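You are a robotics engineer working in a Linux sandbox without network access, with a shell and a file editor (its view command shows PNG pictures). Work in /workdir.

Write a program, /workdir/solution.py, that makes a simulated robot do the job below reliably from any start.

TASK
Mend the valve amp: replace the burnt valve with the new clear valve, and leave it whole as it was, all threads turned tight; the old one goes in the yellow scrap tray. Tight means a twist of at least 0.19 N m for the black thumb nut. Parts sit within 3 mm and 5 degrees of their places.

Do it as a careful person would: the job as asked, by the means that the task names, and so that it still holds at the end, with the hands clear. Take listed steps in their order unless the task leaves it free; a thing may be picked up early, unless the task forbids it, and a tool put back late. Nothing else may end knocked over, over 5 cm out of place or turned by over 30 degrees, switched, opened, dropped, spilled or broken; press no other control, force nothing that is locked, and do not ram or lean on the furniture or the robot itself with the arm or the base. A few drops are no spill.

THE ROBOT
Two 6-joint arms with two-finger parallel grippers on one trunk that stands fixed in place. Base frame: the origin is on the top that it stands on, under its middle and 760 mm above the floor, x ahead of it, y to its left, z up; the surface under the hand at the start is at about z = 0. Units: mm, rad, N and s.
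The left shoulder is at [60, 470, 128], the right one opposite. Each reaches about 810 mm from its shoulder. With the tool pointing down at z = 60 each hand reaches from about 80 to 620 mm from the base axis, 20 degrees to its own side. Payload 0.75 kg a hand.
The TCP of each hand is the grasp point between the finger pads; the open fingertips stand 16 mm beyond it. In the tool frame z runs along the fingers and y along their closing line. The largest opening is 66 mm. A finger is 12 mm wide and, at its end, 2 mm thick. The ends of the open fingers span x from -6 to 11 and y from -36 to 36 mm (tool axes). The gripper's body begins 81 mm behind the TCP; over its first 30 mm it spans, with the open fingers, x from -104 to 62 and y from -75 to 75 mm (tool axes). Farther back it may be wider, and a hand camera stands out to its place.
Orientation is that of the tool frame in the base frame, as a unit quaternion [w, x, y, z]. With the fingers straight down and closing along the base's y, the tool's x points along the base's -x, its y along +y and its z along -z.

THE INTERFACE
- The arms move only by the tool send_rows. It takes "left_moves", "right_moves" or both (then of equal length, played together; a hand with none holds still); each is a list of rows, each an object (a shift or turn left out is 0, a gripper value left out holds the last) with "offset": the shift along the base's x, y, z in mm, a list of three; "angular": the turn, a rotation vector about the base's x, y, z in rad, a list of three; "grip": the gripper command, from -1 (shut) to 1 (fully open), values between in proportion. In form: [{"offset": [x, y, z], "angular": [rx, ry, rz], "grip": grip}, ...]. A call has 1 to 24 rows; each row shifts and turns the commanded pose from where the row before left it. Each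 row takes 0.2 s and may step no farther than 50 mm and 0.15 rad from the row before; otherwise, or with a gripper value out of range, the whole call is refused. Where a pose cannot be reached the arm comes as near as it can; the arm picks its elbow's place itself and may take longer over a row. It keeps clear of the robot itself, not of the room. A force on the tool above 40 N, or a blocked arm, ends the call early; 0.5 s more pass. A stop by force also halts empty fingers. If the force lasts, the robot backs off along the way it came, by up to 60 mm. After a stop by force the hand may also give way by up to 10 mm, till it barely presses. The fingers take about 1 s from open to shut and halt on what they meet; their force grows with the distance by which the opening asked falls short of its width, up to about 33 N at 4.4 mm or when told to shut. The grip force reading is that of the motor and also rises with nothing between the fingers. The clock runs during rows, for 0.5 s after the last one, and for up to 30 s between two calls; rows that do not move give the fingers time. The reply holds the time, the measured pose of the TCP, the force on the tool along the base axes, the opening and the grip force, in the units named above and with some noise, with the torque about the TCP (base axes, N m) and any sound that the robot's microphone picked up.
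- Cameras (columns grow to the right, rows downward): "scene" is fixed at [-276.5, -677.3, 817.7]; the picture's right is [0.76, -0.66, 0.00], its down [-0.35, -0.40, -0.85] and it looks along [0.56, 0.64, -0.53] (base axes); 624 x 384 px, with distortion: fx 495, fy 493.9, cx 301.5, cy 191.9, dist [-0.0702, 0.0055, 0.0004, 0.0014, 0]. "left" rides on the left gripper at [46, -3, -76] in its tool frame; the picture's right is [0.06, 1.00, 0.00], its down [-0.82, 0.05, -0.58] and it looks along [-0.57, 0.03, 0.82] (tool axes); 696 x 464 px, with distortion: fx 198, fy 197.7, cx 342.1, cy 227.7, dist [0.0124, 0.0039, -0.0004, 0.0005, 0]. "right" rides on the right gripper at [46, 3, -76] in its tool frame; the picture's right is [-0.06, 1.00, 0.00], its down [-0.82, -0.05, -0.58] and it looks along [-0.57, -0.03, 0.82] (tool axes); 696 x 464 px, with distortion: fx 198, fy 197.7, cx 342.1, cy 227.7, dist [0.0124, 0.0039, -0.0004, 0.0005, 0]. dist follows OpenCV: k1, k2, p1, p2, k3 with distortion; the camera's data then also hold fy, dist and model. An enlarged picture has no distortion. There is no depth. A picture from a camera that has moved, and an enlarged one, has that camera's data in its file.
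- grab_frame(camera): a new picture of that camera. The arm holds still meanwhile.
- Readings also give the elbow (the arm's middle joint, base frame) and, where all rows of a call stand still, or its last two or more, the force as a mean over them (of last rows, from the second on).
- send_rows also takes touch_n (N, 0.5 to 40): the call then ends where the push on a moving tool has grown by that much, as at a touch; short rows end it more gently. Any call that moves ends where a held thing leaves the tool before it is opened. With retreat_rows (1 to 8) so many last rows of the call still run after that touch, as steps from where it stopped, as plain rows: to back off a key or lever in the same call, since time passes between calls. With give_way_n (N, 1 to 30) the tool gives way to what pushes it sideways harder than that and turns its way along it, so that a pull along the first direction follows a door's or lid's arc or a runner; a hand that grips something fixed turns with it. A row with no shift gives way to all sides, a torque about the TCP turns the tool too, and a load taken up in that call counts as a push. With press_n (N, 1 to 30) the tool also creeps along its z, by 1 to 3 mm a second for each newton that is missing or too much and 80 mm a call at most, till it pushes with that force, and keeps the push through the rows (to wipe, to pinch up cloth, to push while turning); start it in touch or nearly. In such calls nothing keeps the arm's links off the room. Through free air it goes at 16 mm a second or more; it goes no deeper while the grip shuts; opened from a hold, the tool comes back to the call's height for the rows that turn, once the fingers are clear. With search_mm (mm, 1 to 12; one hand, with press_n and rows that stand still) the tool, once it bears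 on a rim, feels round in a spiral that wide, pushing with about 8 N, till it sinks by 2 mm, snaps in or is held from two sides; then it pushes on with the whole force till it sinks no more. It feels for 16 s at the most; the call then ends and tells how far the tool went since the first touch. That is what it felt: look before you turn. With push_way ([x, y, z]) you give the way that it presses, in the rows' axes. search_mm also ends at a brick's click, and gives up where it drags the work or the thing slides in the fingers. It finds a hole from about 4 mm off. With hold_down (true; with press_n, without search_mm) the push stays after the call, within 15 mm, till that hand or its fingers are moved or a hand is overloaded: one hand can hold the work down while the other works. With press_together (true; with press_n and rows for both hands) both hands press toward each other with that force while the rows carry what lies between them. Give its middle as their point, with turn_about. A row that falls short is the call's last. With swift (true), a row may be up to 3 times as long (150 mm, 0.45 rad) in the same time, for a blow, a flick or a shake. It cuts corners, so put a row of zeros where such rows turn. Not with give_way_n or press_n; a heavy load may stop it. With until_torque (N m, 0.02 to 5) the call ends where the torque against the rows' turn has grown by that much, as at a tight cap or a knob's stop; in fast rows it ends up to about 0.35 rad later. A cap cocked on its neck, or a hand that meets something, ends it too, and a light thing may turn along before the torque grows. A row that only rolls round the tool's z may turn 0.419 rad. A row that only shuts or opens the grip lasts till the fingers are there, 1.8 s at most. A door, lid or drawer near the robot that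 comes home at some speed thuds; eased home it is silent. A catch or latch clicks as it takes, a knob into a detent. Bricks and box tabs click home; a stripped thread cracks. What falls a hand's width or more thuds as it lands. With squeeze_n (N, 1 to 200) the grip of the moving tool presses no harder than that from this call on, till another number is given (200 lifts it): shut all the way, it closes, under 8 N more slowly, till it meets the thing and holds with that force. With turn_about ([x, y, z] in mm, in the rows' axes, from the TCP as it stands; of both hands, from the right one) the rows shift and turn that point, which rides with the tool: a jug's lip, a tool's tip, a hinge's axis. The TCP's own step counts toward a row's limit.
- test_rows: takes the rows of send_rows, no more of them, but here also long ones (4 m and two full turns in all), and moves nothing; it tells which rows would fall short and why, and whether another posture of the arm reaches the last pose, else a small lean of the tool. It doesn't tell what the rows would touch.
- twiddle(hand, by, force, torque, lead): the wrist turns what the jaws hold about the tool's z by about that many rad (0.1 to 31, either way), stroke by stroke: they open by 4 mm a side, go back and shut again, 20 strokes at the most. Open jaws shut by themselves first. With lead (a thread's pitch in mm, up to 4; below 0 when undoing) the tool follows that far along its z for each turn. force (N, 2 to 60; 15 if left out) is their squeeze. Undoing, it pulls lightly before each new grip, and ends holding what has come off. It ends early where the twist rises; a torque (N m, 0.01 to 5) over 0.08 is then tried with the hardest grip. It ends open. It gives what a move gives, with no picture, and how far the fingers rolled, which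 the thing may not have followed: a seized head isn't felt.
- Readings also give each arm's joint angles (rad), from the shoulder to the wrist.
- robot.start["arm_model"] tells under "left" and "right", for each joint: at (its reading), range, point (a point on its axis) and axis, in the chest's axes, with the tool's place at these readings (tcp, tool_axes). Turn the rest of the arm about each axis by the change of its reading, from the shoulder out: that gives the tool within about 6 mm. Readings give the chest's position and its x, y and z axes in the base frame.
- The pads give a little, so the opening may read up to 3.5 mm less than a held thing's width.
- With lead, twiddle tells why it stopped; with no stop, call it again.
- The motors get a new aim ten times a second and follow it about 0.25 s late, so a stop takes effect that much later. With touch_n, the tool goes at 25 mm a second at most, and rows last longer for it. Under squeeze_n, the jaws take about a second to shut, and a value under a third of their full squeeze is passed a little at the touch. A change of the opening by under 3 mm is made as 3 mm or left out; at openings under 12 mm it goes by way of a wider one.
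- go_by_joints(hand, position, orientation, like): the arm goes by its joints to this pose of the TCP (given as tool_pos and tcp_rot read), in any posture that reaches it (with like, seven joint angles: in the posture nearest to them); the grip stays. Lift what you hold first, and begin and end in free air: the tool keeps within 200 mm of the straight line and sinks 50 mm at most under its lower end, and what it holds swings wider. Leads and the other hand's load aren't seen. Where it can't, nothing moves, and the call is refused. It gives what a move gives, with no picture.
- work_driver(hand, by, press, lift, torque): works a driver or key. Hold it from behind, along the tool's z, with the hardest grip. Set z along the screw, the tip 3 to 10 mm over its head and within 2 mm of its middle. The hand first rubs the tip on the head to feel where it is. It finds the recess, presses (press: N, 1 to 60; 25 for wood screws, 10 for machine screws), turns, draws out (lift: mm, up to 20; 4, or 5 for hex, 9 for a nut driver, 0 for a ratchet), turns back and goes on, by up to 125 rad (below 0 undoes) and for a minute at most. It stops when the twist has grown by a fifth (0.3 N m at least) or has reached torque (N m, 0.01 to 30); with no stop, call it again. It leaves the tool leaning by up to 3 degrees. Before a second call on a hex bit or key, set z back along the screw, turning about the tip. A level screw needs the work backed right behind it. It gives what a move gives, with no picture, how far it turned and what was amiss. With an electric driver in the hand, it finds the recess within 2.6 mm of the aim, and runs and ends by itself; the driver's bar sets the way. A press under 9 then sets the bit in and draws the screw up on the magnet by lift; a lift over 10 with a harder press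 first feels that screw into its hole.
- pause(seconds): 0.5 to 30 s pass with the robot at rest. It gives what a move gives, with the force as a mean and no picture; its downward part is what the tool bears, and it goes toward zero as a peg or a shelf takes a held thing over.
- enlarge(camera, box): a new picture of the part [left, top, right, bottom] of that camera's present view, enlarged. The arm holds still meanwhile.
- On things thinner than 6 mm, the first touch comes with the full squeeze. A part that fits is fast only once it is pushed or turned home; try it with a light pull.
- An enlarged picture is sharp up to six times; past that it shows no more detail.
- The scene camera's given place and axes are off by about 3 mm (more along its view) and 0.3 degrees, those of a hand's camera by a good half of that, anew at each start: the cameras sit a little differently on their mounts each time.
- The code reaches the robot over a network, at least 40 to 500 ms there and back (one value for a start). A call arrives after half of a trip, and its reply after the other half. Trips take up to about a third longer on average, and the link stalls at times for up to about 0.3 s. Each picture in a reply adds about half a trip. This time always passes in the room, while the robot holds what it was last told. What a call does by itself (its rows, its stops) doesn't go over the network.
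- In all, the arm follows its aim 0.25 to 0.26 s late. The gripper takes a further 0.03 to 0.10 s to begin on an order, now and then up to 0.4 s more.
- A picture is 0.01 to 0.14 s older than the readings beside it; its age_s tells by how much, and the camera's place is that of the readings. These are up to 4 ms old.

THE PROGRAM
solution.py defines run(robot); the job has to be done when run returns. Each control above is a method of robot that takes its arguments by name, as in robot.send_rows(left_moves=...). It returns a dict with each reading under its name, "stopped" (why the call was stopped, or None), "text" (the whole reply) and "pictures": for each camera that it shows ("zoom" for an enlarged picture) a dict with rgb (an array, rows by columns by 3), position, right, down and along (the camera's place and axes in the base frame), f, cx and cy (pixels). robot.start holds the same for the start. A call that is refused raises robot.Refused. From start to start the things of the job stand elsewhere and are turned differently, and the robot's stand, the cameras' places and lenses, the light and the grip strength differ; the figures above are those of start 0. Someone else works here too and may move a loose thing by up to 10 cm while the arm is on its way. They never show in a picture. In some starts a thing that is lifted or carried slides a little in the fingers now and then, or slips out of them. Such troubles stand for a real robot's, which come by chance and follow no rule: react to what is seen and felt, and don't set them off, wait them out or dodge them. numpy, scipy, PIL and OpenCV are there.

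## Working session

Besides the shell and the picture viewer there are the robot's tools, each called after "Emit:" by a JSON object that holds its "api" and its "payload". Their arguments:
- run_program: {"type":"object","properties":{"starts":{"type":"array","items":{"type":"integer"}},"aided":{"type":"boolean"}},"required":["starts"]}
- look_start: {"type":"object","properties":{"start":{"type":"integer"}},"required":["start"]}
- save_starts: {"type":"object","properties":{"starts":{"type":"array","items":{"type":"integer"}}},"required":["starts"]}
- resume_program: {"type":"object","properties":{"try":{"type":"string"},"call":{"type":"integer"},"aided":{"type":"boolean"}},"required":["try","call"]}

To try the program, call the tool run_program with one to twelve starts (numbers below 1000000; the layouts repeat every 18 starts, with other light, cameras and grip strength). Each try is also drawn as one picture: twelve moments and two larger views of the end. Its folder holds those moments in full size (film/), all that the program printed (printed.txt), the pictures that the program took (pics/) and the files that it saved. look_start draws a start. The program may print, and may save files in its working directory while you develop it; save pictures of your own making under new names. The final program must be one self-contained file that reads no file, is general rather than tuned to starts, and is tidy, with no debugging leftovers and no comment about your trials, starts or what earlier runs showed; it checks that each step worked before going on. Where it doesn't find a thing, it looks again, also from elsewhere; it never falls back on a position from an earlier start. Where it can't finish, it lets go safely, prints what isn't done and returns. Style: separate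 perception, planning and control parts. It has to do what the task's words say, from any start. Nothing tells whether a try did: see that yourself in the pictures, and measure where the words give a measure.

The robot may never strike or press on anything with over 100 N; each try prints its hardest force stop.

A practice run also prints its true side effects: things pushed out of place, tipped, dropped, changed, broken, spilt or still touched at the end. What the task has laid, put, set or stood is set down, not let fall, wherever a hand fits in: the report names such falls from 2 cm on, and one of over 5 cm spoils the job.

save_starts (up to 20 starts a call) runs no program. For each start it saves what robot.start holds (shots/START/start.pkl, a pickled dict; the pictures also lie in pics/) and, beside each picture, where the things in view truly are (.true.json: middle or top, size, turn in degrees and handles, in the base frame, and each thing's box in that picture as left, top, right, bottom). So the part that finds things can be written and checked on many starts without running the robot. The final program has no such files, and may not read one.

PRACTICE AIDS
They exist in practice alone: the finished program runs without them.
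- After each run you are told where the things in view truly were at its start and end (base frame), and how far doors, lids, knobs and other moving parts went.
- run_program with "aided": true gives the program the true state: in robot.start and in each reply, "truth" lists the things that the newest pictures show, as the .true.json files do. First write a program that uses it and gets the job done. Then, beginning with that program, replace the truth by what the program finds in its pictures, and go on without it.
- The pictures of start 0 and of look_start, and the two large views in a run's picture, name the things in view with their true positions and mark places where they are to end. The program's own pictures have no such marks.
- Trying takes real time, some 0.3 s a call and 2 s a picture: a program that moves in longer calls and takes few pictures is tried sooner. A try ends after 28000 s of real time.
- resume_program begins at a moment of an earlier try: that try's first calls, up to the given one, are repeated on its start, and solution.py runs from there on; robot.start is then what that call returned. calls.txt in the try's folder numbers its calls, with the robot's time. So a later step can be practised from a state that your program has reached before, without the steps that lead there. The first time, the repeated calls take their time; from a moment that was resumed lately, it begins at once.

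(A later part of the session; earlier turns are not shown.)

```bash
cd /workdir && cat src/p3_perception.py
```

```text
# ======================================================================================
# Perception
# ======================================================================================

def brightness(rgb):
    return rgb.sum(-1) + 45.0


CUES = {
    "blue": lambda c: 3 * (c[..., 2] - c[..., 0]) / brightness(c),
    "warm": lambda c: 3 * (c[..., 0] - c[..., 2]) / brightness(c),
    "red": lambda c: 3 * (c[..., 0] - (c[..., 1] + c[..., 2]) / 2) / brightness(c),
    "light": lambda c: np.log(brightness(c)),
    "dark": lambda c: -np.log(brightness(c)),
}


def hue_within(centre, width, least_saturation, least_value):
    return lambda h, s, v: (abs(wrap(h - centre, 360)) < width) & (s > least_saturation) & (v > least_value)


COLOURS = {
    "red": hue_within(0, 13, 0.4, 0.1),
    "blue": hue_within(210, 30, 0.2, 0.08),
    "warm": hue_within(45, 23, 0.1, 0.15),
    "yellow": hue_within(56, 10, 0.45, 0.3),
    "glaring": lambda h, s, v: v > 0.9,
    "grey": lambda h, s, v: s * v < 0.22 * v + 0.03,
    "dark": lambda h, s, v: v < 0.65 * cv2.morphologyEx(v, cv2.MORPH_CLOSE, np.ones((35, 35), np.uint8)),
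}


class Picture:
    """One picture with its lens. Points are given in the camera's own frame."""

    def __init__(self, data):
        self.rgb = np.asarray(data["rgb"], np.float32)
        self.size = np.array(self.rgb.shape[1::-1])
        self.focal = np.array([data["f"], data.get("fy", data["f"])])
        self.centre = np.array([data["cx"], data["cy"]])
        self.dist = np.array(data.get("dist", np.zeros(5)), float)
        self.pose = axes_frame([data["right"], data["down"], data["along"]], data["position"])
        self.lens = np.eye(4)

    def project(self, points):
        depth = np.maximum(points[..., 2], 1.0)
        x, y = points[..., 0] / depth, points[..., 1] / depth
        k1, k2, p1, p2, k3 = self.dist
        r2 = np.minimum(x * x + y * y, 6.0)
        gain = 1 + r2 * (k1 + r2 * (k2 + r2 * k3))
        bent = np.stack([x * gain + 2 * p1 * x * y + p2 * (r2 + 2 * x * x),
                         y * gain + 2 * p2 * x * y + p1 * (r2 + 2 * y * y)], -1)
        return bent * self.focal + self.centre

    def shows(self, points, border=4):
        pixels = self.project(points)
        inside = np.all((pixels > border) & (pixels < self.size - 1 - border), axis=-1)
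        return inside & (points[..., 2] > 15)

    def colours(self, pixels):
        pixels = pixels.astype(np.float32)
        return cv2.remap(self.rgb, pixels[..., 0], pixels[..., 1], cv2.INTER_LINEAR,
                         borderMode=cv2.BORDER_REPLICATE)

    def mask(self, colour):
        """Where the picture has this colour."""
        smooth = cv2.GaussianBlur(self.rgb, (0, 0), 0.8) / 255
        return COLOURS[colour](*cv2.split(cv2.cvtColor(smooth, cv2.COLOR_RGB2HSV)))

    def find_edges(self, pixels, normals, cue, reach):
        """Searches along each outward normal; gives the way to the best edge, and its strength."""
        steps = np.arange(-reach - 4, reach + 4.01, 0.5)
        lines = pixels[:, None] + steps[:, None] * normals[:, None]
        along = normals[:, None, ::-1] * (-1, 1)
        profile = sum(self.colours(lines + k * along) for k in (-1, 0, 1)) / 3
        change = 2 * gaussian_filter1d(profile, 1.5, axis=1, order=1)
        if cue == "any":
            strength = 1.7 * norm(change, axis=2) / gaussian_filter1d(brightness(profile), 3, axis=1)
        else:
            strength = -2 * gaussian_filter1d(CUES[cue](profile), 2, axis=1, order=1)
        rows = np.arange(len(pixels))
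        best = 8 + np.argmax((strength * np.exp(-0.35 * (steps / reach) ** 2))[:, 8:-8], axis=1)
        slope = np.einsum("nsc,nc->ns", change, profile[rows, best + 4] - profile[rows, best - 4])
        near = best[:, None] + np.arange(-3, 4)
        peak = near[rows, np.argmax(slope[rows[:, None], near], axis=1)]
        before, at, after = (slope[rows, peak + k] for k in (-1, 0, 1))
        fraction = np.clip(0.5 * (before - after) / np.minimum(before - 2 * at + after, -1e-6), -1, 1)
        return steps[peak] + 0.5 * fraction, strength[rows, best]


class Body:
    """A rigid thing whose pose is estimated, relative to the thing that carries it."""

    def __init__(self, name, solids, slot):
        self.name, self.solids, self.slot = name, solids, slot
        self.parent, self.seat, self.located = None, np.eye(4), False


class World:
    """One Kalman filter over the arm's reading errors, the camera's mount and all parts' poses."""

    JOINT_ERROR = np.array([1.5, 1.5, 1.5, 2.5, 2.5, 3.0]) * DEG
    HAND_ERROR = np.array([0.7, 0.7, 0.7, 0.4 * DEG, 0.4 * DEG, 0.4 * DEG])
    MOUNT_ERROR = np.array([1.2, 1.2, 1.2, 0.2 * DEG, 0.2 * DEG, 0.2 * DEG])

    def __init__(self, chain, mount):
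        self.chain, self.joints, self.opening = chain, chain.zero, 66.0
        self.roll = mount[0, 0]
        self.state, self.cov = np.zeros(6), np.diag(self.JOINT_ERROR ** 2)
        self.bodies = []
        self.hand, self.camera = self.add("hand", []), self.add("camera", [])
        self.put(self.hand, None, np.eye(4), self.HAND_ERROR)
        self.put(self.camera, self.hand, mount, self.MOUNT_ERROR)

    def add(self, name, solids):
        body = Body(name, solids, slice(len(self.state), len(self.state) + 6))
        self.state, self.cov = np.pad(self.state, (0, 6)), np.pad(self.cov, (0, 6))
        self.bodies.append(body)
        return body

    @property
    def parts(self):
        return [body for body in self.bodies if body.solids and body.located]

    def put(self, body, parent, seat, doubt):
        """Starts a body's estimate anew, at this pose on this parent."""
        body.parent, body.seat, body.located = parent, seat, True
        self.state[body.slot] = self.cov[body.slot] = self.cov[:, body.slot] = 0
        self.loosen(body, doubt)

    def loosen(self, body, doubt):
        self.cov[body.slot, body.slot] += np.diag(np.square(doubt))

    def snapshot(self):
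        return self.state.copy(), self.cov.copy(), [(body.parent, body.seat, body.located) for body in self.bodies]

    def restore(self, snapshot):
        self.state, self.cov = snapshot[0].copy(), snapshot[1].copy()
        for body, placing in zip(self.bodies, snapshot[2]):
            body.parent, body.seat, body.located = placing

    def follow(self, joints, opening):
        """Takes new joint readings; what was known of the hand's local error fades as it moves."""
        kept, slot = np.exp(-norm(joints - self.joints) / 0.3), self.hand.slot
        self.joints, self.opening = joints, opening
        self.state[slot] *= kept
        self.cov[slot] *= kept
        self.cov[:, slot] *= kept
        self.loosen(self.hand, self.HAND_ERROR * np.sqrt(1 - kept ** 2))

    def layout(self, state):
        """Each body's pose, and how it moves with the state."""
        result = {None: (np.eye(4), np.zeros((6, len(state))))}

        def place(body):
            if body not in result:
                base, sway = place(body.parent)
                sway = sway.copy()
                if body is self.hand:
                    base, sway[:, :6] = self.chain.forward(self.joints + state[:6])
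                pose = base @ body.seat @ small(state[body.slot])
                sway[:, body.slot] = twist_map(frame((base @ body.seat)[:3, :3], pose[:3, 3]))
                result[body] = pose, sway
            return result[body]

        for body in self.bodies:
            place(body)
        return result

    def pose(self, body, on=None):
        layout = self.layout(self.state)
        return inverse(layout[on][0]) @ layout[body][0]

    def joints_for(self, pose, near):
        """The joint readings at which the hand truly has this pose, or None."""
        offsets = self.state[:6]
        joints = self.chain.solve(pose @ inverse(small(self.state[self.hand.slot])), near + offsets)
        return None if joints is None else joints - offsets

    def behind_fingers(self, points):
        """Which points (camera frame) lie behind the fingers, at their present opening."""
        x, y = np.moveaxis(points[..., :2] / np.maximum(points[..., 2:], 1.0), -1, 0)
        across, down = abs(x + self.roll * y), y - self.roll * x + 0.228
        tip = self.opening * 0.0052
        return (down > -0.04 + 0.08 * (across - tip)) & (across > tip * (1 + 1.08 * np.maximum(down, 0)) - 0.035)


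class Edges:
    """Points on a solid's outline (in its body's frame), and where the picture shows them."""

    def __init__(self, body, solid, points, pixels, normals, found):
        self.body, self.solid, self.points = body, solid, points
        self.pixels, self.normals, self.found = pixels, normals, found


class Fit:
    """Brings the outlines of the parts onto the edges in a picture of the hand's camera."""

    SPACING = 6.0

    def __init__(self, world, picture):
        self.world, self.picture = world, picture
        self.state, self.cov, self.edges = world.state, world.cov, []

    def outline(self, solid, to_view):
        """Evenly spread points of a solid's silhouette, with their pixels and outward normals."""
        corners = apply(to_view, solid.points)
        if corners[:, 2].max() < 15:
            return None
        eye = inverse(to_view)[:3, 3]
        towards = solid.points - eye
        if solid.planes is None:
            if eye[2] < solid.points[0, 2] + 1:
                return None
            axis = np.array([0, 0, -1.0])
        else:
            axis = -solid.planes[np.argmax(solid.planes @ np.r_[eye, 1]), :3]
        if (towards @ axis).min() < 1:
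            return None
        side = np.cross(axis, np.eye(3)[np.argmin(abs(axis))])
        flat = towards @ np.column_stack([side, np.cross(axis, side)]) / (towards @ axis)[:, None]
        ring = solid.points[ConvexHull(flat).vertices]
        ring = np.vstack([ring, ring[:1]])
        run = np.r_[0, np.cumsum(norm(np.diff(ring, axis=0), axis=1))]
        depth = max(norm(towards, axis=1).min(), 60.0)
        count = int(np.clip(run[-1] * self.picture.focal[0] / depth / self.SPACING, 12, 260))
        at = (np.arange(count) + 0.5) * run[-1] / count
        points, ahead, behind = (np.column_stack([np.interp(at + d, run, c, period=run[-1]) for c in ring.T])
                                 for d in (0, 0.4 * run[-1] / count, -0.4 * run[-1] / count))
        straight = norm(ahead - behind, axis=1) > 0.77 * run[-1] / count
        keep = straight & self.picture.shows(apply(to_view, points))
        pixels, ahead, behind = (self.picture.project(apply(to_view, p[keep])) for p in (points, ahead, behind))
        normals = (ahead - behind)[:, ::-1] * (1, -1)
        return points[keep], pixels, normals / (norm(normals, axis=1, keepdims=True) + 1e-9)

    def hidden(self, points, layout, own=None, margin=0.0):
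        """Which of these points (base frame) the fingers or other solids hide from the camera."""
        camera = layout[self.world.camera][0]
        result = self.world.behind_fingers(apply(inverse(camera), points))
        for body in self.world.parts:
            to_body = inverse(layout[body][0])
            eye, ends = apply(to_body, camera[:3, 3]), apply(to_body, points)
            length = norm(ends - eye, axis=1)
            for solid in body.solids:
                if solid is own or solid.planes is None:
                    continue
                height = solid.planes @ np.r_[eye, 1] - margin
                rate = (ends - eye) @ solid.planes[:, :3].T
                cross = -height / np.where(abs(rate) < 1e-9, 1e-9, rate)
                enters = np.where(rate < 0, cross, 0).max(1)
                leaves = np.where(rate >= 0, cross, np.inf).min(1)
                result |= (enters < leaves) & (enters < 1 - (1.5 + 2 * margin) / length)
        return result

    def visible(self, solids):
        """The outlines of these (body, solid) pairs as far as they are in view: body, solid, points, pixels, normals."""
        layout = self.world.layout(self.state)
        to_camera = inverse(layout[self.world.camera][0] @ self.picture.lens)
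        drawn = [(body, solid, self.outline(solid, to_camera @ layout[body][0])) for body, solid in solids]
        drawn = [(body, solid, outline) for body, solid, outline in drawn if outline and len(outline[0])]
        if not drawn:
            return []
        points = [apply(layout[body][0], outline[0]) for body, _, outline in drawn]
        seen = np.split(~self.hidden(np.vstack(points), layout), np.cumsum([len(each) for each in points])[:-1])
        return [(body, solid, *(values[keep] for values in outline))
                for (body, solid, outline), keep in zip(drawn, seen) if keep.any()]

    def match(self, reach):
        """Looks for the edges of all solids that can't be mistaken within this reach (pixels)."""
        layout, solids = self.world.layout(self.state), []
        for body in self.world.parts:
            for solid in body.solids:
                depth = norm(apply(layout[body][0], solid.points.mean(0)) - layout[self.world.camera][0][:3, 3])
                if solid.cue and reach <= max(2.5, solid.clear * self.picture.focal[0] / depth):
                    solids.append((body, solid))
        self.edges = []
        for body, solid, points, pixels, normals in self.visible(solids):
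            way, strength = self.picture.find_edges(pixels, normals, solid.cue, reach)
            self.edges.append(Edges(body, solid, points, pixels + way[:, None] * normals, normals, strength > 0.04))

    def slide(self, body, reach):
        """Shifts a body's outline sideways by up to reach mm. Gives the best contrast along it, and that shift."""
        steps = np.arange(-reach, reach + 0.1, 1.5)
        shifts = np.stack(np.meshgrid(steps, steps, [0.0]), -1).reshape(-1, 3)
        to_camera = inverse(self.world.pose(self.world.camera) @ self.picture.lens)
        total, count = np.zeros(len(shifts)), 20
        for _, solid, points, _, normals in self.visible([(body, solid) for solid in body.solids if solid.cue]):
            pixels = self.picture.project(apply(to_camera, apply(self.world.pose(body), points) + shifts[:, None]))
            inner, outer = (self.picture.colours(pixels + way * normals) for way in (-2, 2))
            contrast = (1.7 * norm(inner - outer, axis=-1) / brightness((inner + outer) / 2) if solid.cue == "any"
                        else CUES[solid.cue](inner) - CUES[solid.cue](outer))
            total, count = total + np.clip(contrast, 0, 0.4).sum(1), count + len(points)
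        return total.max() / count, shifts[np.argmax(total)]

    def misfit(self, edges, layout):
        """The misfit in pixels, its change with the state, and the misfit that is to be expected."""
        (pose, sway), (camera, camera_sway) = layout[edges.body], layout[self.world.camera]
        camera = camera @ self.picture.lens
        points = apply(pose, edges.points)
        seen = apply(inverse(camera), points)
        error = np.sum((self.picture.project(seen) - edges.pixels) * edges.normals, axis=1)
        scale = self.picture.focal[0] / seen[:, 2:]
        pull = scale * np.column_stack([edges.normals, -np.sum(edges.normals * seen[:, :2], axis=1) / seen[:, 2]])
        pull = pull @ camera[:3, :3].T
        slope = np.hstack([pull, np.cross(points, pull)]) @ (sway - camera_sway)
        return error, slope, np.hypot(0.35, 0.15 * norm(pull, axis=1))

    def solve(self, reach):
        prior, cov = self.world.state, self.world.cov
        for _ in range(4 if self.edges else 0):
            layout = self.world.layout(self.state)
            error, slope, noise = map(np.concatenate, zip(*(self.misfit(e, layout) for e in self.edges)))
            noise = np.maximum(noise, reach / 8)
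            weight = np.concatenate([e.found for e in self.edges]) / (1 + (error / noise) ** 2) / (3 * noise) ** 2
            information = slope.T @ (slope * weight[:, None])
            self.cov = np.linalg.solve(np.eye(len(prior)) + cov @ information, cov)
            self.state = prior + self.cov @ (slope.T @ (weight * (slope @ (self.state - prior) - error)))

    def doubt(self):
        """The angle by which the least certain part may lie off its expected place in the view."""
        layout, angles = self.world.layout(self.state), [1.2 * DEG]
        camera, camera_sway = layout[self.world.camera]
        for body in self.world.parts:
            pose, sway = layout[body]
            sway, way = sway - camera_sway, pose[:3, 3] - camera[:3, 3]
            sway = np.cross((sway[:3] + np.cross(sway[3:].T, pose[:3, 3]).T).T, way / (way @ way))
            angles.append(2 * np.sqrt(np.trace(sway.T @ self.cov @ sway)))
        return min(max(angles), 6 * DEG)

    def track(self):
        """Fits from coarse to fine."""
        reach = self.doubt() * self.picture.focal[0]
        while True:
            self.match(max(round(reach), 2))
            self.solve(reach)
            if reach < 1.5:
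                return self
            reach *= 0.55

    def agreement(self, *things):
        """How many outline points of these bodies or solids are in view, and the share that lies on edges."""
        layout, good = self.world.layout(self.state), [np.zeros(0)]
        for edges in self.edges:
            if edges.body in things or edges.solid in things:
                error, _, noise = self.misfit(edges, layout)
                good.append(edges.found & (abs(error) < 2 * noise))
        good = np.concatenate(good)
        return len(good), good.sum() / max(len(good), 1)

    def shows(self, thing, share=0.55):
        count, good = self.agreement(thing)
        return count >= 12 and good >= share

    def score(self, *bodies):
        count, good = self.agreement(*bodies)
        return count * (good - 0.4)

    def accept(self):
        self.world.state, self.world.cov = self.state.copy(), (self.cov + self.cov.T) / 2
```

```bash
cd /workdir && cat src/p3_search.py src/p4_planning.py
```

```text
class Plan:
    """A level slice of the room around a point, as one picture shows it."""

    def __init__(self, picture, camera, centre, reach, cell, blocked=None):
        steps = np.arange(-reach, reach + 0.1, cell)
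        self.cell, self.points = cell, centre + np.stack(np.meshgrid(steps, steps, [0.0]), -1)[:, :, 0]
        seen = apply(inverse(camera @ picture.lens), self.points)
        self.pixels = picture.project(seen).astype(np.float32)
        self.valid = picture.shows(seen, 0)
        if blocked:
            self.valid[self.valid.copy()] = ~blocked(self.points[self.valid])

    def of(self, image):
        values = cv2.remap(image.astype(np.float32), self.pixels[..., 0], self.pixels[..., 1], cv2.INTER_LINEAR)
        return values * self.valid

    def within(self, pose, half):
        return np.all(abs(apply(inverse(pose), self.points)[..., :2]) < half, axis=-1)

    def find(self, values, half, band, count=1):
        """The best places for a rectangle (or a disc, given one radius) high in value, with a low band round it."""
        size = int((norm(half) + band) / self.cell)
        grid = np.stack(np.meshgrid(*[np.arange(-size, size + 1) * self.cell] * 2), -1)
        yaws = np.arange(0, np.pi, 3 * DEG) if len(half) == 2 else [0.0]
        scores = []
        for yaw in yaws:
            local = abs(grid @ rot((0, 0, yaw))[:2, :2]) if len(half) == 2 else norm(grid, axis=-1, keepdims=True)
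            outside = (local - half).max(-1)
            kernel = ((outside < 0) * 2.0 - (outside < band)) / (outside < 0).sum()
            scores.append(cv2.filter2D(values.astype(np.float32), -1, kernel, borderType=cv2.BORDER_CONSTANT))
        turns, best = np.argmax(scores, axis=0), np.max(scores, axis=0)
        places = []
        for _ in range(count):
            at = np.unravel_index(np.argmax(best), best.shape)
            places.append((float(best[at]), upright(self.points[at], yaws[turns[at]])))
            best[norm(self.points - self.points[at], axis=-1) < 1.7 * max(half)] = -np.inf
        return places


def by_score(rated):
    """The items of (score, item) pairs, best first."""
    return [item for _, item in sorted(rated, key=lambda pair: -pair[0])]


def find_mats(picture, camera, blocked=None):
    """The scores and poses, up to a half turn, of what looks like a blue mat with something red on it."""
    plan, over = (Plan(picture, camera, (300, 0, MAT_HEIGHT + z), 750, 6, blocked) for z in (0, CHASSIS_HEIGHT))
    red = over.of(picture.mask("red"))
    return [(score, pose) for score, pose in plan.find(plan.of(picture.mask("blue")), MAT_HALF, 60, 3)
            if score > 0.08 and red[over.within(pose, np.subtract(MAT_HALF, 20))].mean() > 0.02]


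class Sign:
    """How a loose part shows from above: as a patch of a colour, so far over its support.

    The part has one of the given poses on that patch, shifted by up to reach. It counts as found
    where the given share of its outline lies on edges.
    """

    def __init__(self, colour, half, height, poses, reach, doubt, share):
        self.colour, self.half, self.height = colour, half, height
        self.poses, self.reach, self.doubt, self.share = poses, reach, doubt, share


LYING = frame(rot((0, -np.pi / 2, 0))) @ shift(z=-VALVE_HEIGHT / 2)
NUT_SIGN = Sign("dark", (NUT_RADIUS,), 8.0, [shift(z=-8.0)], 6, spread(2, 4, 8), 0.68)
GUARD_SIGN = Sign("grey", GUARD_HALF, GUARD_DEPTH, [shift()], 6, spread(4, 6, 8, 4), 0.68)
VALVE_SIGN = Sign("dark", (GLASS_RADIUS,), VALVE_RADIUS,
                  [upright((0, 0, 0), yaw * DEG) @ LYING @ shift(z=16) for yaw in range(0, 360, 6)],
                  18, np.array([6, 2, 3, 4 * DEG, 12 * DEG, 0]), 0.56)


class Bench(World):
    """The world of this job: a board with the amp, a spare valve and the scrap tray on it."""

    GRIP_PLAY = np.array([0.4, 0, 1.0, 0, 0.6 * DEG, 0])

    def __init__(self, chain, mount):
        super().__init__(chain, mount)
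        self.board, self.amp = self.add("board", BOARD), self.add("amp", AMP)
        self.guard, self.tray = self.add("guard", GUARD), self.add("tray", TRAY)
        self.nuts = [self.add("thumb nut", NUT) for _ in STUDS]
        self.valves = [self.add("fitted valve", VALVE) for _ in SOCKETS]
        self.spare = self.add("new valve", VALVE)
        self.taken_from = None

    @property
    def held(self):
        return next((body for body in self.parts if body.parent is self.hand), None)

    def take(self, body):
        """From now on the part goes with the hand, midway between the fingers."""
        self.taken_from, seat = (body.parent, self.pose(body, body.parent)), self.pose(body, self.hand)
        seat[1, 3] = seat[1, 2] * (seat[:3, 2] @ seat[:3, 3])
        self.put(body, self.hand, seat, spread(0.2, 0.5, 0.4, 0.5 * (body is self.guard)))

    def lose(self, body):
        """Gives a part up for lost. What is left of its estimate is the place where it last rested."""
        rest = self.taken_from if body is self.held else (body.parent, self.pose(body, body.parent))
        self.put(body, *rest, spread(0, 0))
        body.located = False

    def lies(self, body):
        return tilt_of(self.pose(body)) > 45 * DEG

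    def middle(self, body, on=None):
        return apply(self.pose(body, on), (0, 0, VALVE_HEIGHT / 2 * (body.solids is VALVE)))

    def offset(self, body, seat):
        """How far a part lies beside and over a seat on the amp, and by how much it is turned from it."""
        pose = inverse(seat) @ self.pose(body, self.amp)
        turn = norm(rotvec(pose[:3, :3])) if body is self.guard else tilt_of(pose)
        return norm(pose[:2, 3]), pose[2, 3], turn

    def sits(self, body, seat, height):
        """Whether a part is on a seat of the amp, or at most so far over it."""
        beside, over, turn = self.offset(body, seat)
        return body is not self.held and beside < 4 and over < height and turn < 10 * DEG

    def in_tray(self, body):
        middle = self.middle(body, self.tray)
        return body is not self.held and np.all(abs(middle[:2]) < np.subtract(TRAY_HALF, 15)) and middle[2] < 28

    def blocked(self, picture, by_parts=False):
        """A test for the points that the fingers hide in the present view, and the parts too if asked."""
        layout = self.layout(self.state)
        if by_parts:
            return lambda points: Fit(self, picture).hidden(points, layout, margin=2.0)
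        return lambda points: self.behind_fingers(apply(inverse(layout[self.camera][0]), points))

    def plan(self, picture, centre, reach, cell, by_parts=False):
        return Plan(picture, self.pose(self.camera), centre, reach, cell, self.blocked(picture, by_parts))

    def update(self, picture):
        """Follows all located parts in a new picture."""
        for body in (self.board, self.amp):
            self.loosen(body, spread(0.15, 0, 0, 0.03))
        fit = self.follow_held(picture) if self.held else Fit(self, picture).track()
        fit.accept()
        if self.guard.located and self.guard.parent is not self.amp:
            self.count_slots(picture)
        return fit

    def follow_held(self, picture):
        """Fits a picture with the held part as it was, or slid along the fingers if that fits clearly better."""
        body = self.held
        play = twist_map(inverse(body.seat)) * self.GRIP_PLAY
        self.cov[body.slot, body.slot] += play @ play.T
        before, fit = self.snapshot(), Fit(self, picture).track()
        share, seat = fit.agreement(body)[1], self.pose(body, self.hand)
        if share < 0.8:
            doubt = spread(0.2, 1.5, 0.4, 0.5 * (body is self.guard))
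            slid = self.choose(picture, [[(body, self.hand, shift(z=way) @ seat, doubt)] for way in (-3, 2, 5, 8)], [body])
            if slid.shows(body, share + 0.12):
                return slid
            self.restore(before)
        return fit

    def count_slots(self, picture):
        """The guard also fits a picture when it is placed whole slots off; this moves it to where it fits best."""
        seat, rated = self.guard.seat, []
        for slots in range(-3, 4):
            self.guard.seat, fit = seat @ shift(y=slots * SLOT_PITCH), Fit(self, picture)
            fit.match(2)
            rated.append((fit.score(self.guard) + 5 * (slots == 0), self.guard.seat))
        self.guard.seat = by_score(rated)[0]

    def choose(self, picture, guesses, judged):
        """Tries each guess, a list of arguments for put, and keeps the one that fits the picture best."""
        before, trials = self.snapshot(), []
        for guess in guesses:
            self.restore(before)
            for placing in guess:
                self.put(*placing)
            fit = Fit(self, picture).track()
            trials.append((fit.score(*judged), (fit, self.snapshot())))
        fit, best = by_score(trials)[0]
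        self.restore(best)
        return fit

    def mats(self, picture):
        return by_score(find_mats(picture, self.pose(self.camera), self.blocked(picture)))

    def find_amp(self, picture, mat):
        """The pose of the red chassis on or at this mat, up to a half turn, or None."""
        plan = self.plan(picture, mat[:3, 3] + CHASSIS_HEIGHT * UP, 420, 3)
        red = plan.of(picture.mask("red")) * plan.within(mat, np.add(MAT_HALF, 30))
        score, pose = plan.find(red, CHASSIS_HALF, 25)[0]
        return raised(pose, -CHASSIS_HEIGHT) if score > 0.08 else None

    def untouched(self):
        """The placings of all parts as they are before the repair."""
        return [(self.guard, self.amp, shift(*GUARD_AT, GUARD_HEIGHT), spread(0.5, 0.05, 0.05, 0.25)),
                (self.spare, self.board, shift(*BLOCK_AT, BLOCK_HEIGHT), spread(0.5, 0.1)),
                *((nut, self.amp, shift(*at, GUARD_HEIGHT), spread(0.1, 0.1)) for nut, at in zip(self.nuts, STUDS)),
                *((valve, self.amp, shift(*at, SOCKET_HEIGHT), spread(0.1, 0.2, 0.3))
                  for valve, at in zip(self.valves, SOCKETS))]

    def discover(self, picture):
        """Locates the board and the amp in a view from above. True if they are seen beyond doubt."""
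        if self.amp.located:
            fit = Fit(self, picture).track()
            if fit.shows(BOARD[0], 0.65) and fit.shows(AMP[0], 0.65):
                fit.accept()
                return True
        parts = [] if self.amp.located else self.untouched()
        turns = [upright((0, 0, 0), yaw) for yaw in (0, np.pi)]
        for mat in self.mats(picture):
            amp, before = self.find_amp(picture, mat), self.snapshot()
            if amp is None:
                continue
            guesses = [[(self.board, None, mat @ first, spread(30, 2, 0.1, 4)),
                        (self.amp, self.board, inverse(mat @ first) @ amp @ second, spread(12, 0.1, 0.03, 3)), *parts]
                       for first in turns for second in turns]
            fit = self.choose(picture, guesses, self.bodies)
            if fit.shows(self.board, 0.65) and fit.shows(self.amp) and (not parts or fit.shows(self.guard, 0.6)):
                fit.accept()
                return True
            self.restore(before)
        return False

    def on_board(self, pose):
        """A pose at the mat's height as a seat on the board, lowered to the table where it is beside the mat."""
        seat = inverse(self.pose(self.board)) @ pose
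        return seat if np.all(abs(seat[:2, 3]) < np.add(MAT_HALF, 5)) else raised(seat, -MAT_HEIGHT)

    def tray_colour(self, picture, plan):
        """Where a plan has the tray's colour. Off the mat, only a pure yellow tells it from wood."""
        pale = picture.mask("warm") | picture.mask("glaring") & ~picture.mask("blue")
        return np.where(plan.within(self.pose(self.board), MAT_HALF), plan.of(pale), plan.of(picture.mask("yellow")))

    def find_tray(self, picture):
        """Locates the tray, if most of it is in view."""
        self.tray.located, board = False, self.pose(self.board)
        plan = self.plan(picture, board[:3, 3] + 15 * UP, 440, 3.5, by_parts=True)
        yellow = self.tray_colour(picture, plan) * plan.within(board, np.add(MAT_HALF, 130))
        score, pose = plan.find(yellow + 0.5 * ~plan.valid, TRAY_HALF, 20)[0]
        if score > 0.47:
            self.put(self.tray, self.board, self.on_board(raised(pose, -15)), spread(0, 0))
        return self.tray.located

    def tray_floor(self, picture):
        """The shares of the tray's floor, as far as it is in view, that are yellow and that something dark covers."""
        tray = self.pose(self.tray)
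        plan = self.plan(picture, tray[:3, 3] + (TRAY_HEIGHT + 3) * UP, 70, 2, by_parts=True)
        floor = plan.within(tray, np.subtract(TRAY_HALF, 6)) & plan.valid
        if not floor.any():
            return 0.0, 0.0
        light = plan.of(picture.rgb.max(-1))[floor]
        return self.tray_colour(picture, plan)[floor].mean(), np.mean(light < 0.35 * np.percentile(light, 70))

    def supports(self, body):
        """The level tops that a loose part may lie on, each with its half size."""
        tops = [(self.board, 0, np.add(MAT_HALF, 150)), (self.amp, CHASSIS_HEIGHT, CHASSIS_HALF),
                (self.guard, 0, GUARD_HALF), (self.tray, TRAY_FLOOR, TRAY_HALF)]
        if body is self.guard:
            tops = [tops[0], (self.amp, GUARD_HEIGHT - GUARD_DEPTH, np.add(CHASSIS_HALF, 30))]
        return [(top, raised(self.pose(top), height), half) for top, height, half in tops
                if top.located and top is not self.held]

    def sign(self, body):
        return NUT_SIGN if body.solids is NUT else GUARD_SIGN if body.solids is GUARD else VALVE_SIGN

    def patches(self, body, picture):
        """The patches of a picture that are likeliest to be a lost part, as poses on the board."""
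        sign, rated = self.sign(body), []
        mask = picture.mask(sign.colour)
        for top, surface, half in self.supports(body):
            plan = self.plan(picture, surface[:3, 3] + sign.height * UP, max(half) + 20, 2.5, by_parts=True)
            for score, patch in plan.find(plan.of(mask) * plan.within(surface, np.add(half, 15)), sign.half, 6, 5):
                seat = self.on_board(patch) if top is self.board else inverse(self.pose(self.board)) @ patch
                taken = any(norm(self.pose(nut)[:3, 3] - patch[:3, 3]) < 25 for nut in self.nuts if nut.located)
                if score > 0.2 and not taken:
                    rated.append((score + 0.2 * np.all(abs(seat[:2, 3]) < MAT_HALF), seat))
        return by_score(rated)[:4]

    def recognise(self, body, patch, picture):
        """Locates a lost part, if a close picture shows it at this patch."""
        sign, before, rated = self.sign(body), self.snapshot(), []
        for pose in sign.poses:
            self.put(body, self.board, patch @ pose, sign.doubt)
            contrast, way = Fit(self, picture).slide(body, sign.reach)
            rated.append((contrast, shift(*way @ self.pose(self.board)[:3, :3]) @ body.seat))
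        self.restore(before)
        return self.confirm([(body, self.board, seat, sign.doubt) for seat in by_score(rated)[:3]], picture, sign.share)

    def recall(self, body, picture):
        """Locates a lost part, if a close picture shows it where it last rested."""
        return self.confirm([(body, body.parent, body.seat, spread(2, 2, 2, 2 * (body is self.guard)))], picture, 0.58)

    def confirm(self, placings, picture, share):
        body, before = placings[0][0], self.snapshot()
        fit = self.choose(picture, [[placing] for placing in placings], [body])
        mixed_up = body.solids is VALVE and self.lies(body) and self.sooty(picture, body) == (body is self.spare)
        if fit.shows(body, share) and fit.agreement(body)[0] > 30 and not mixed_up:
            fit.accept()
        else:
            self.restore(before)
        return body.located

    def light_on(self, picture, body, points):
        """The logarithm of the brightness at a grid of points on a part."""
        pose = inverse(self.pose(self.camera) @ picture.lens) @ self.pose(body)
        return CUES["light"](picture.colours(picture.project(apply(pose, points))))

    def gloss(self, picture, valve):
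        """How strongly the top of a valve mirrors the room: a good valve's does, a burnt one's is dull."""
        dome = [lathe([(radius, VALVE_HEIGHT - 0.03 * radius ** 2)]) for radius in np.arange(3, 12.1, 0.5)]
        light = self.light_on(picture, valve, dome)
        return float(np.mean(abs(light[2:] - light[:-2])) + np.mean(abs(light - np.roll(light, 1, axis=1))))

    def sooty(self, picture, valve):
        """Whether a lying valve is much darker at its waist than at its top, as a burnt one is."""
        light = self.light_on(picture, valve, [[(13, y, z + d) for y in range(-6, 7) for d in range(-4, 5)]
                                               for z in (32, 56)])
        waist, top = np.median(light, axis=1)
        return waist < top - 0.45


# ======================================================================================
# Planning
# ======================================================================================

FINGER_REACH = 15.7


class Hold:
    """How a kind of part is held: the TCP's height on it, its width there, the opening before, the squeeze.

    The part reaches from depth under its own origin to top over it.
    """

    def __init__(self, height, width, opening, squeeze, depth, top, yaws):
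        self.height, self.width, self.opening, self.squeeze = height, width, opening, squeeze
        self.depth, self.yaws = depth, np.radians(yaws)
        self.hover = top + FINGER_REACH - height + 25


NUT_HOLD = Hold(19.0, 2 * NUT_RADIUS - 1, 40, 22, 0.0, NUT_HEIGHT, range(0, 360, 15))
GUARD_HOLD = Hold(5.0, 2 * GUARD_HALF[0], 66, 28, GUARD_DEPTH, 0.0, (-90, 90))
VALVE_HOLD = Hold(52.0, 2 * GLASS_RADIUS - 1, 46, 200, PIN_LENGTH, VALVE_HEIGHT, range(0, 360, 15))


def hand_distance(points, opening):
    """How far each point (tool frame) lies from the fingers, the gripper's body and the camera."""
    x, y, z = points[:, 0], abs(points[:, 1]), points[:, 2]
    back = FINGER_REACH - z
    finger = np.max([-back, back - 97, opening / 2 - y, 0.9 * (y - opening / 2 - 3 - 0.45 * back),
                     abs(x - 2.5) - 8.5 - 0.25 * back], axis=0)
    body = np.max([z + 81, -104 - x, x - 62, y - 75], axis=0)
    camera = np.max([z + 60, abs(x - 50) - 25, y - 25], axis=0)
    return np.min([finger, body, camera], axis=0)


class Planner:
    """Chooses grasps, parking places and ways that the arm can reach and that keep the hand clear."""

    ROOM = 12.0

    def __init__(self, bench):
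        self.bench, self.chain = bench, bench.chain

    def hold(self, body):
        return NUT_HOLD if body.solids is NUT else GUARD_HOLD if body.solids is GUARD else VALVE_HOLD

    def bearing(self, point):
        """The heading from the shoulder to a point."""
        x, y = point[:2] - self.chain.shoulder[:2]
        return np.arctan2(y, x)

    def wrist_turn(self, pose):
        return abs(wrap(yaw_of(pose) - self.bearing(pose[:3, 3])))

    def joints(self, pose):
        """The joint readings for a pose that the arm reaches with some height to spare, or None."""
        joints = self.bench.joints_for(pose, self.chain.zero)
        if joints is None:
            return None
        joints[5] = wrap(joints[5])
        spare = self.bench.joints_for(raised(pose, 12), joints)
        return joints if self.chain.allows(joints) and self.chain.allows(spare) else None

    def within_reach(self, pose):
        """The pose, leaning outward as little as it takes for the arm to reach it."""
        axis = np.cross(heading_way(self.bearing(pose[:3, 3])), UP)
        for lean in np.radians(range(0, 51, 3)):
            leaning = moved(pose, np.r_[0, 0, 0, axis * lean])
            if self.joints(leaning) is not None:
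                return leaning
        raise Trouble("a place is out of the arm's reach")

    def obstacles(self, *ignored):
        layout = self.bench.layout(self.bench.state)
        return np.vstack([apply(layout[body][0], solid.skin) for body in self.bench.parts
                          if body not in ignored and body.parent is not self.bench.hand
                          for solid in body.solids if solid.planes is not None])

    def fence(self):
        """Points a little beyond the board's far side, where other things may stand."""
        board = self.bench.pose(self.bench.board)
        side = np.sign(board[:2, 0] @ (board[:2, 3] - self.chain.shoulder[:2]))
        return apply(board, [(side * (MAT_HALF[0] + 50), y, z) for y in range(-300, 301, 15) for z in (60, 110, 160)])

    def grips(self, body):
        """The hand's poses on a part to choose from. A fallen new valve is taken aslant, to be stood up."""
        hold = self.hold(body)
        if not self.bench.lies(body):
            return [pointing_down((0, 0, hold.height), yaw) for yaw in hold.yaws]
        slants = np.radians((40, 50, 60) if body is self.bench.spare else (90, 70, 110, 50))
        return [pointing_down((6, 0, height), yaw, way * slant)
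                for slant in slants for height in (40, 52) for yaw, way in ((0, -1), (np.pi, 1))]

    def best(self, choices, obstacles, opening):
        """Of (choice, hand poses) pairs, the choice that is reachable and roomy, with little wrist turn.

        Also gives the room that is left round the hand.
        """
        points, rated = np.vstack([obstacles, self.fence()]), []
        for choice, poses in choices:
            room = min(self.ROOM, *(hand_distance(apply(inverse(pose), points), opening).min() for pose in poses))
            rated.append((room - max(map(self.wrist_turn, poses)), (choice, poses, room)))
        for choice, poses, room in by_score(rated):
            if all(self.joints(raised(pose, 30)) is not None for pose in poses):
                return choice, room
        return None, -np.inf

    def best_grip(self, body, places, obstacles):
        choices = [(grip, [place @ grip for place in places]) for grip in self.grips(body)]
        return self.best(choices, obstacles, self.hold(body).opening)

    def grip(self, body, *goals):
        """The hand's pose on a part for taking it from where it lies to these poses."""
        grip, room = self.best_grip(body, [self.bench.pose(body), *goals], self.obstacles(body))
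        if room < -8:
            raise Trouble(f"the hand can't get at the {body.name}")
        return grip

    def carrying(self, body, support, seat):
        """The hand's pose that puts the held part at this pose on a support."""
        return self.bench.pose(support) @ seat @ self.bench.pose(self.bench.hand, body)

    def turned(self, body, support, seat, obstacles=None, count=24):
        """A seat for the held part, turned about the vertical as suits the hand best, and the room that it leaves."""
        middle = apply(seat, self.bench.middle(body, body))
        seats = [upright(middle, yaw) @ shift(*-middle) @ seat for yaw in np.arange(count) * 2 * np.pi / count]
        return self.best([(each, [self.carrying(body, support, each)]) for each in seats],
                         self.obstacles(body) if obstacles is None else obstacles, self.hold(body).opening)

    def seat(self, body, support, seat):
        seat, room = self.turned(body, support, seat)
        if room < -8:
            raise Trouble(f"the hand can't get the {body.name} to its place")
        return seat

    def parking(self, body):
        """A free seat on the mat for the held part: the guard's next to the amp, others far from it."""
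        bench, hold = self.bench, self.hold(body)
        board, amp = bench.pose(bench.board), bench.pose(bench.amp, bench.board)[:3, 3]
        shoulder, obstacles = apply(inverse(board), self.chain.shoulder), self.obstacles(body)
        others, skin = cKDTree(obstacles[:, :2]), np.vstack([solid.skin for solid in body.solids])
        rows = np.arange(25 - MAT_HALF[1], MAT_HALF[1] - 24.9, 5)
        if body is bench.guard:
            seats = [upright((0, y, hold.depth), np.pi / 2) for y in rows]
            seats.sort(key=lambda seat: norm(seat[:3, 3] - amp))
        else:
            seats = [shift(x, y, hold.depth) for x in np.arange(-60, 61, 5) for y in rows[::-3]]
            seats.sort(key=lambda seat: 0.1 * norm(seat[:3, 3] - shoulder) - abs(seat[1, 3] - amp[1]))
        for least in (self.ROOM, self.ROOM / 2, 0):
            for seat in seats:
                free = others.query(apply(board @ seat, skin)[:, :2])[0].min()
                if norm(seat[:2, 3] - shoulder[:2]) > 180 and free > least + 3:
                    seat, room = self.turned(body, bench.board, seat, obstacles, len(hold.yaws))
                    if room >= least and self.wrist_turn(self.carrying(body, bench.board, seat)) < 1.3:
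                        return seat
        raise Trouble(f"there is no free place for the {body.name}")

    def laying(self, valve, place):
        """The hand's poses that stand a held valve's foot beyond a place and then let the valve swing down on it."""
        length = norm(apply(self.bench.pose(valve, self.bench.hand), (0, 0, -PIN_LENGTH)))
        points, rated = self.obstacles(valve, self.bench.tray), []
        for lean in np.radians([20, 30, 40, 50]):
            for turn in np.radians(range(-60, 61, 15)):
                yaw = self.bearing(place) + turn
                foot = place + 36 * heading_way(yaw)
                poses = [pointing_down(foot + length * (np.cos(t) * UP - np.sin(t) * heading_way(yaw))
                                       + 2 * np.sin(t) * UP, yaw, lean) for t in np.linspace(lean, 72 * DEG, 12)]
                room = min(hand_distance(apply(inverse(pose), points), VALVE_HOLD.opening).min() for pose in poses)
                rated.append((min(room, self.ROOM) / 2 - abs(turn) - 3 * lean, poses))
        for poses in by_score(rated):
            if all(self.joints(pose) is not None for pose in (raised(poses[0], 50), poses[-1])):
                return poses
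        raise Trouble("the place for the valve is out of the arm's reach")

    def transit_height(self):
        hold = self.hold(self.bench.held) if self.bench.held else None
        return MAT_HEIGHT + STUD_HEIGHT + 25 + (hold.height + hold.depth if hold else FINGER_REACH)

    def over(self, pose):
        return raised(pose, max(self.transit_height() - pose[2, 3], 0))

    def way(self, *corners):
        """Poses along straight lines through the corners; those between may lean to stay within reach."""
        poses = []
        for start, end in zip(corners, corners[1:]):
            step = gap(start, end)
            count = int(np.ceil(max(norm(step[:3]) / 32, norm(step[3:]) / 0.12, 0.01)))
            poses += [self.within_reach(moved(start, step * k / count)) for k in range(1, count + 1)]
        return poses

    def view(self, point, height, along=None, ahead=0.0):
        """A pose at this height from which the camera sees the point clear of the fingers, or None.

        The picture's width runs along the y axis of the pose along, if one is given. The line of sight
        runs the given angle ahead of the tool's axis.
        """
        yaw = self.bearing(point)
        if along is not None:
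            yaw += wrap(yaw_of(along) - yaw, np.pi)
        for lean in np.radians(range(0, 51, 5)):
            pose = pointing_down((0, 0, 0), yaw, lean)
            eye = apply(pose, self.bench.camera.seat[:3, 3])
            sight = np.tan(lean + ahead) * heading_way(yaw) - UP
            pose[:3, 3] = point - sight * (height + eye[2] - point[2]) - eye
            if self.joints(pose) is not None:
                return pose
        return None

    def views(self, points, *manner):
        return (view for view in (self.view(point, *manner) for point in points) if view is not None)

    def overviews(self, mat):
        """Views of a whole mat from high above."""
        return self.views([apply(mat, (0, y, 0)) for y in (0, 70, -70)], 330, mat, 9 * DEG)

    def sweep(self):
        """Views of the room before the arm."""
        x, y, _ = self.chain.shoulder
        return self.views([np.array([x + 220, y * share, 0]) for share in (0.5, 0, 1)], 330, np.eye(4), 9 * DEG)

    def search_views(self, body):
        """Views that cover the board and its surroundings, beginning where a part was last."""
        board, last = self.bench.pose(self.bench.board), self.bench.pose(body)[:3, 3]
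        points = [apply(board, (x, y, 0)) for x in (-90, 0, 70) for y in (-240, -120, 0, 120, 240)]
        return self.views(sorted(points, key=lambda point: norm(point - last)), 290, board, 6 * DEG)
```

```bash
cd /workdir && cat src/p5_control.py
```

```text
# ======================================================================================
# Control
# ======================================================================================

class Friction:
    """Learns how far each joint comes to rest off its order: its sag, plus its play in the way that it last went."""

    PLAY = np.array([4.5, 11.0, 9.0, 2.5, 2.5, 3.0]) * 1e-3
    SCATTER = np.array([2.0, 3.0, 3.0, 1.5, 1.5, 1.5]) * 1e-3
    CHANGE = np.array([0.005, 0.04, 0.03, 0.005, 0.02, 0.005])

    def __init__(self):
        self.state = np.column_stack([np.zeros(6), self.PLAY])
        self.cov = np.array([np.diag([0.015, 0.3 * play]) ** 2 for play in self.PLAY])

    def lag(self, way):
        return self.state[:, 0] + way * self.state[:, 1]

    def learn(self, lag, way, distance):
        for joint, (state, cov) in enumerate(zip(self.state, self.cov)):
            cov += np.diag([7e-4 + self.CHANGE[joint] * distance, self.PLAY[joint] * (0.02 + 0.2 * distance)]) ** 2
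            if way[joint]:
                row = np.array([1, way[joint]])
                gain = cov @ row / (row @ cov @ row + self.SCATTER[joint] ** 2)
                state += gain * (lag[joint] - row @ state)
                cov -= np.outer(gain, row @ cov)


class Arm:
    """Moves one hand to true poses, by way of the bench's estimate of the reading errors.

    The big joints stick and slip, so the last millimetres are made sideways by the wrist alone,
    and up and down by the shoulder alone.
    """

    SHOULDER, WRIST = [1], [3, 4, 5]
    STIFFNESS = np.array([120, 250, 260, np.inf, np.inf, np.inf])
    WRIST_RANGE = 2.85
    CAMERA_SHIFT = shift(-2.8)

    def __init__(self, robot, side):
        self.robot, self.side, self.chain = robot, side, Chain(robot.start, side)
        self.command = self.read_pose(robot.start)
        mount = inverse(self.command) @ Picture(robot.start["pictures"][side]).pose
        self.bench = Bench(self.chain, self.CAMERA_SHIFT @ mount)
        self.friction, self.trim = Friction(), np.zeros(6)
        self.take(robot.start)

    def read_pose(self, reply):
        return quaternion_frame(reply[self.side + "_tcp_rot"], reply[self.side + "_tool_pos"])

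    def take(self, reply):
        rough = np.array(reply[self.side + "_joint angles"])[self.chain.live]
        joints = self.chain.solve(self.read_pose(reply), rough)
        self.reply, self.opening = reply, reply[self.side + "_opening"]
        self.bench.follow(rough if joints is None else joints, self.opening)

    @property
    def joints(self):
        return self.bench.joints

    @property
    def pose(self):
        return self.bench.pose(self.bench.hand)

    @property
    def twist(self):
        """The torque against a roll that tightens, friction included."""
        return -self.command[:3, 2] @ self.reply[self.side + "_torque"]

    @property
    def push(self):
        return self.reply[self.side + "_wrist_force"][2]

    def heard(self, sound):
        return sound in str(self.reply.get("heard", ""))

    def call(self, control, **arguments):
        try:
            return getattr(self.robot, control)(**arguments)
        except self.robot.Refused as refusal:
            raise Trouble(f"the robot refused a call ({refusal})") from refusal

    def sync(self):
        """Orders the present pose outright, so that the order is known exactly. Needs free air."""
        pose = self.chain.forward(self.joints)[0]
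        self.take(self.call("go_by_joints", hand=self.side, position=pose[:3, 3].tolist(),
                            orientation=quaternion_of(pose).tolist(), like=list(self.reply[self.side + "_joint angles"])))
        self.command = pose

    def lag(self):
        orders = self.chain.solve(self.command, self.joints)
        return None if orders is None else orders - self.joints

    def rows_to(self, orders, least=1):
        rows, last = [], self.command
        for joints in orders:
            pose = self.chain.forward(joints)[0]
            step, last = gap(last, pose), pose
            count = int(np.ceil(max(norm(step[:3]) / 48, norm(step[3:]) / 0.145, least)))
            rows += [{"offset": (step[:3] / count).tolist(), "angular": (step[3:] / count).tolist()}] * count
        return rows

    def send(self, rows, **options):
        """Plays the rows; True if they ran to their end."""
        for first in range(0, len(rows), 24):
            batch = rows[first:first + 24]
            self.take(self.call("send_rows", **{self.side + "_moves": batch}, **options))
            if self.reply["stopped"]:
                self.command = self.read_pose(self.reply)
                return False
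            for row in batch:
                self.command = moved(self.command, np.r_[row.get("offset", (0, 0, 0)), row.get("angular", (0, 0, 0))])
        return True

    def drive(self, path, free=True):
        """Goes through these joint readings. In free air, the miss at the end teaches the joints' friction."""
        before, anchor, way, orders = self.joints, self.joints, np.zeros(6), []
        for joints in path:
            if not self.chain.allows(joints):
                raise Trouble("a pose is out of the arm's reach")
            going = abs(joints - anchor) > 8e-4
            way, anchor = np.where(going, np.sign(joints - anchor), way), np.where(going, joints, anchor)
            orders.append(joints + self.friction.lag(way))
        self.trim = np.zeros(6)
        if not self.send(self.rows_to(orders, 2 / len(orders))):
            return False
        if free and self.lag() is not None:
            self.friction.learn(self.lag(), way, norm((self.joints - before)[:3]))
        return True

    def follow(self, poses, free=True):
        path = [self.joints]
        for pose in poses:
            path.append(self.bench.joints_for(pose, path[-1]))
            if path[-1] is None:
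                raise Trouble("a pose is out of the arm's reach")
        return self.drive(path[1:], free)

    def glide(self, goal, step, free=True):
        """Goes straight to the goal, by this many mm a row."""
        start = self.pose
        way = gap(start, goal)
        count = int(np.ceil(max(norm(way[:3]) / step, norm(way[3:]) / 0.1, 1)))
        return self.follow([moved(start, way * k / count) for k in range(1, count + 1)], free)

    def fine_steps(self, goal, tip):
        """The turns of shoulder and of wrist that bring a tool point to its place, and how far each moves it."""
        pose, twists = self.chain.forward(self.joints)
        twists[:3] += np.cross(twists[3:].T, apply(pose, tip)).T
        task, used = twists[[0, 1, 2, 5]] * np.c_[[1, 1, 1, 60]], self.SHOULDER + self.WRIST
        joints = self.bench.joints_for(goal, self.joints)
        if joints is None:
            raise Trouble("a pose is out of the arm's reach")
        step = np.zeros(6)
        step[used] = np.linalg.solve(task[:, used], task @ (joints - self.joints))
        shoulder = step * np.isin(range(6), self.SHOULDER)
        return shoulder, norm(task @ shoulder), step - shoulder, norm(task @ (step - shoulder))

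    def settle(self, goal, tolerance, tip=(0, 0, 0), above=0.0):
        """Brings a tool point to its place at the goal, or so far above it that the shoulder alone takes it there."""
        shoulder, _, _, _ = self.fine_steps(goal, tip)
        lift = self.fine_steps(raised(goal, above), tip)[0] - shoulder
        for _ in range(3):
            shoulder, _, wrist, _ = self.fine_steps(goal, tip)
            rest = self.bench.joints_for(goal, self.joints) - self.joints - shoulder - wrist
            if norm(rest[[0, 2]]) < 0.009:
                break
            self.drive([self.joints + shoulder + wrist + rest + lift])
        for _ in range(5):
            shoulder, _, wrist, beside = self.fine_steps(goal, tip)
            high = abs(self.pose[2, 3] - goal[2, 3] - above) > 1 + above / 5
            if beside < tolerance and not high:
                break
            self.drive([self.joints + wrist + high * (shoulder + lift)])

    def sink(self, depth):
        """Lowers the hand slowly by the shoulder alone."""
        shoulder = self.fine_steps(raised(self.pose, -depth), (0, 0, 0))[0]
        return self.drive([self.joints + shoulder * share for share in np.linspace(0, 1, 2 + int(depth / 1.5))[1:]], False)

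    def bear(self, line, force):
        """Pushes down with this force (pulls up with a negative one) while keeping to the line of a pose."""
        joints = self.bench.joints_for(raised(line, self.pose[2, 3] - line[2, 3]), self.joints)
        if joints is None:
            raise Trouble("a pose is out of the arm's reach")
        self.trim = (self.trim + 0.8 * (joints - self.joints)) if force else np.zeros(6)
        give = self.chain.torques(joints, -force * UP) / self.STIFFNESS
        return self.send(self.rows_to([joints + self.friction.lag(0) + self.trim + give], 2))

    def relax(self):
        """Takes all push off the hand where it is."""
        return self.bear(self.pose, 0)

    def rise(self, height, **options):
        """Shifts straight up, or down, by plain rows, which need no exact knowledge of the order."""
        count = int(np.ceil(abs(height) / 10))
        return self.send([{"offset": [0.0, 0.0, float(height / count)]}] * count, **options) if count else True

    def roll(self, angle, step=0.41, **options):
        """Rolls about the tool's axis, positive to tighten."""
        count = int(np.ceil(abs(angle) / step))
        return self.send([{"angular": (self.command[:3, 2] * angle / count).tolist()}] * count, **options)

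    def roll_to(self, wrist, **options):
        return abs(self.joints[5] - wrist) < 0.02 or self.roll(self.joints[5] - wrist, **options)

    def grip(self, opening, **options):
        return self.send([{"grip": float(np.clip(opening / 33 - 1, -1, 1))}], **options)

    def picture(self):
        self.whole = Picture(self.call("grab_frame", camera=self.side)["pictures"][self.side])
        return self.whole

    def close_up(self, point, zoom=3.0):
        """An enlarged picture round a point of the view, of which a whole picture has just been taken."""
        half = self.whole.size / zoom / 2
        pixel = self.whole.project(apply(inverse(self.bench.pose(self.bench.camera)), point))
        centre = np.clip(pixel, half, self.whole.size - half)
        box = [int(v) for v in (*(centre - half), *(centre + half))]
        picture = Picture(self.call("enlarge", camera=self.side, box=box)["pictures"]["zoom"])
        picture.lens = frame(self.whole.pose[:3, :3].T @ picture.pose[:3, :3])
        return picture
```

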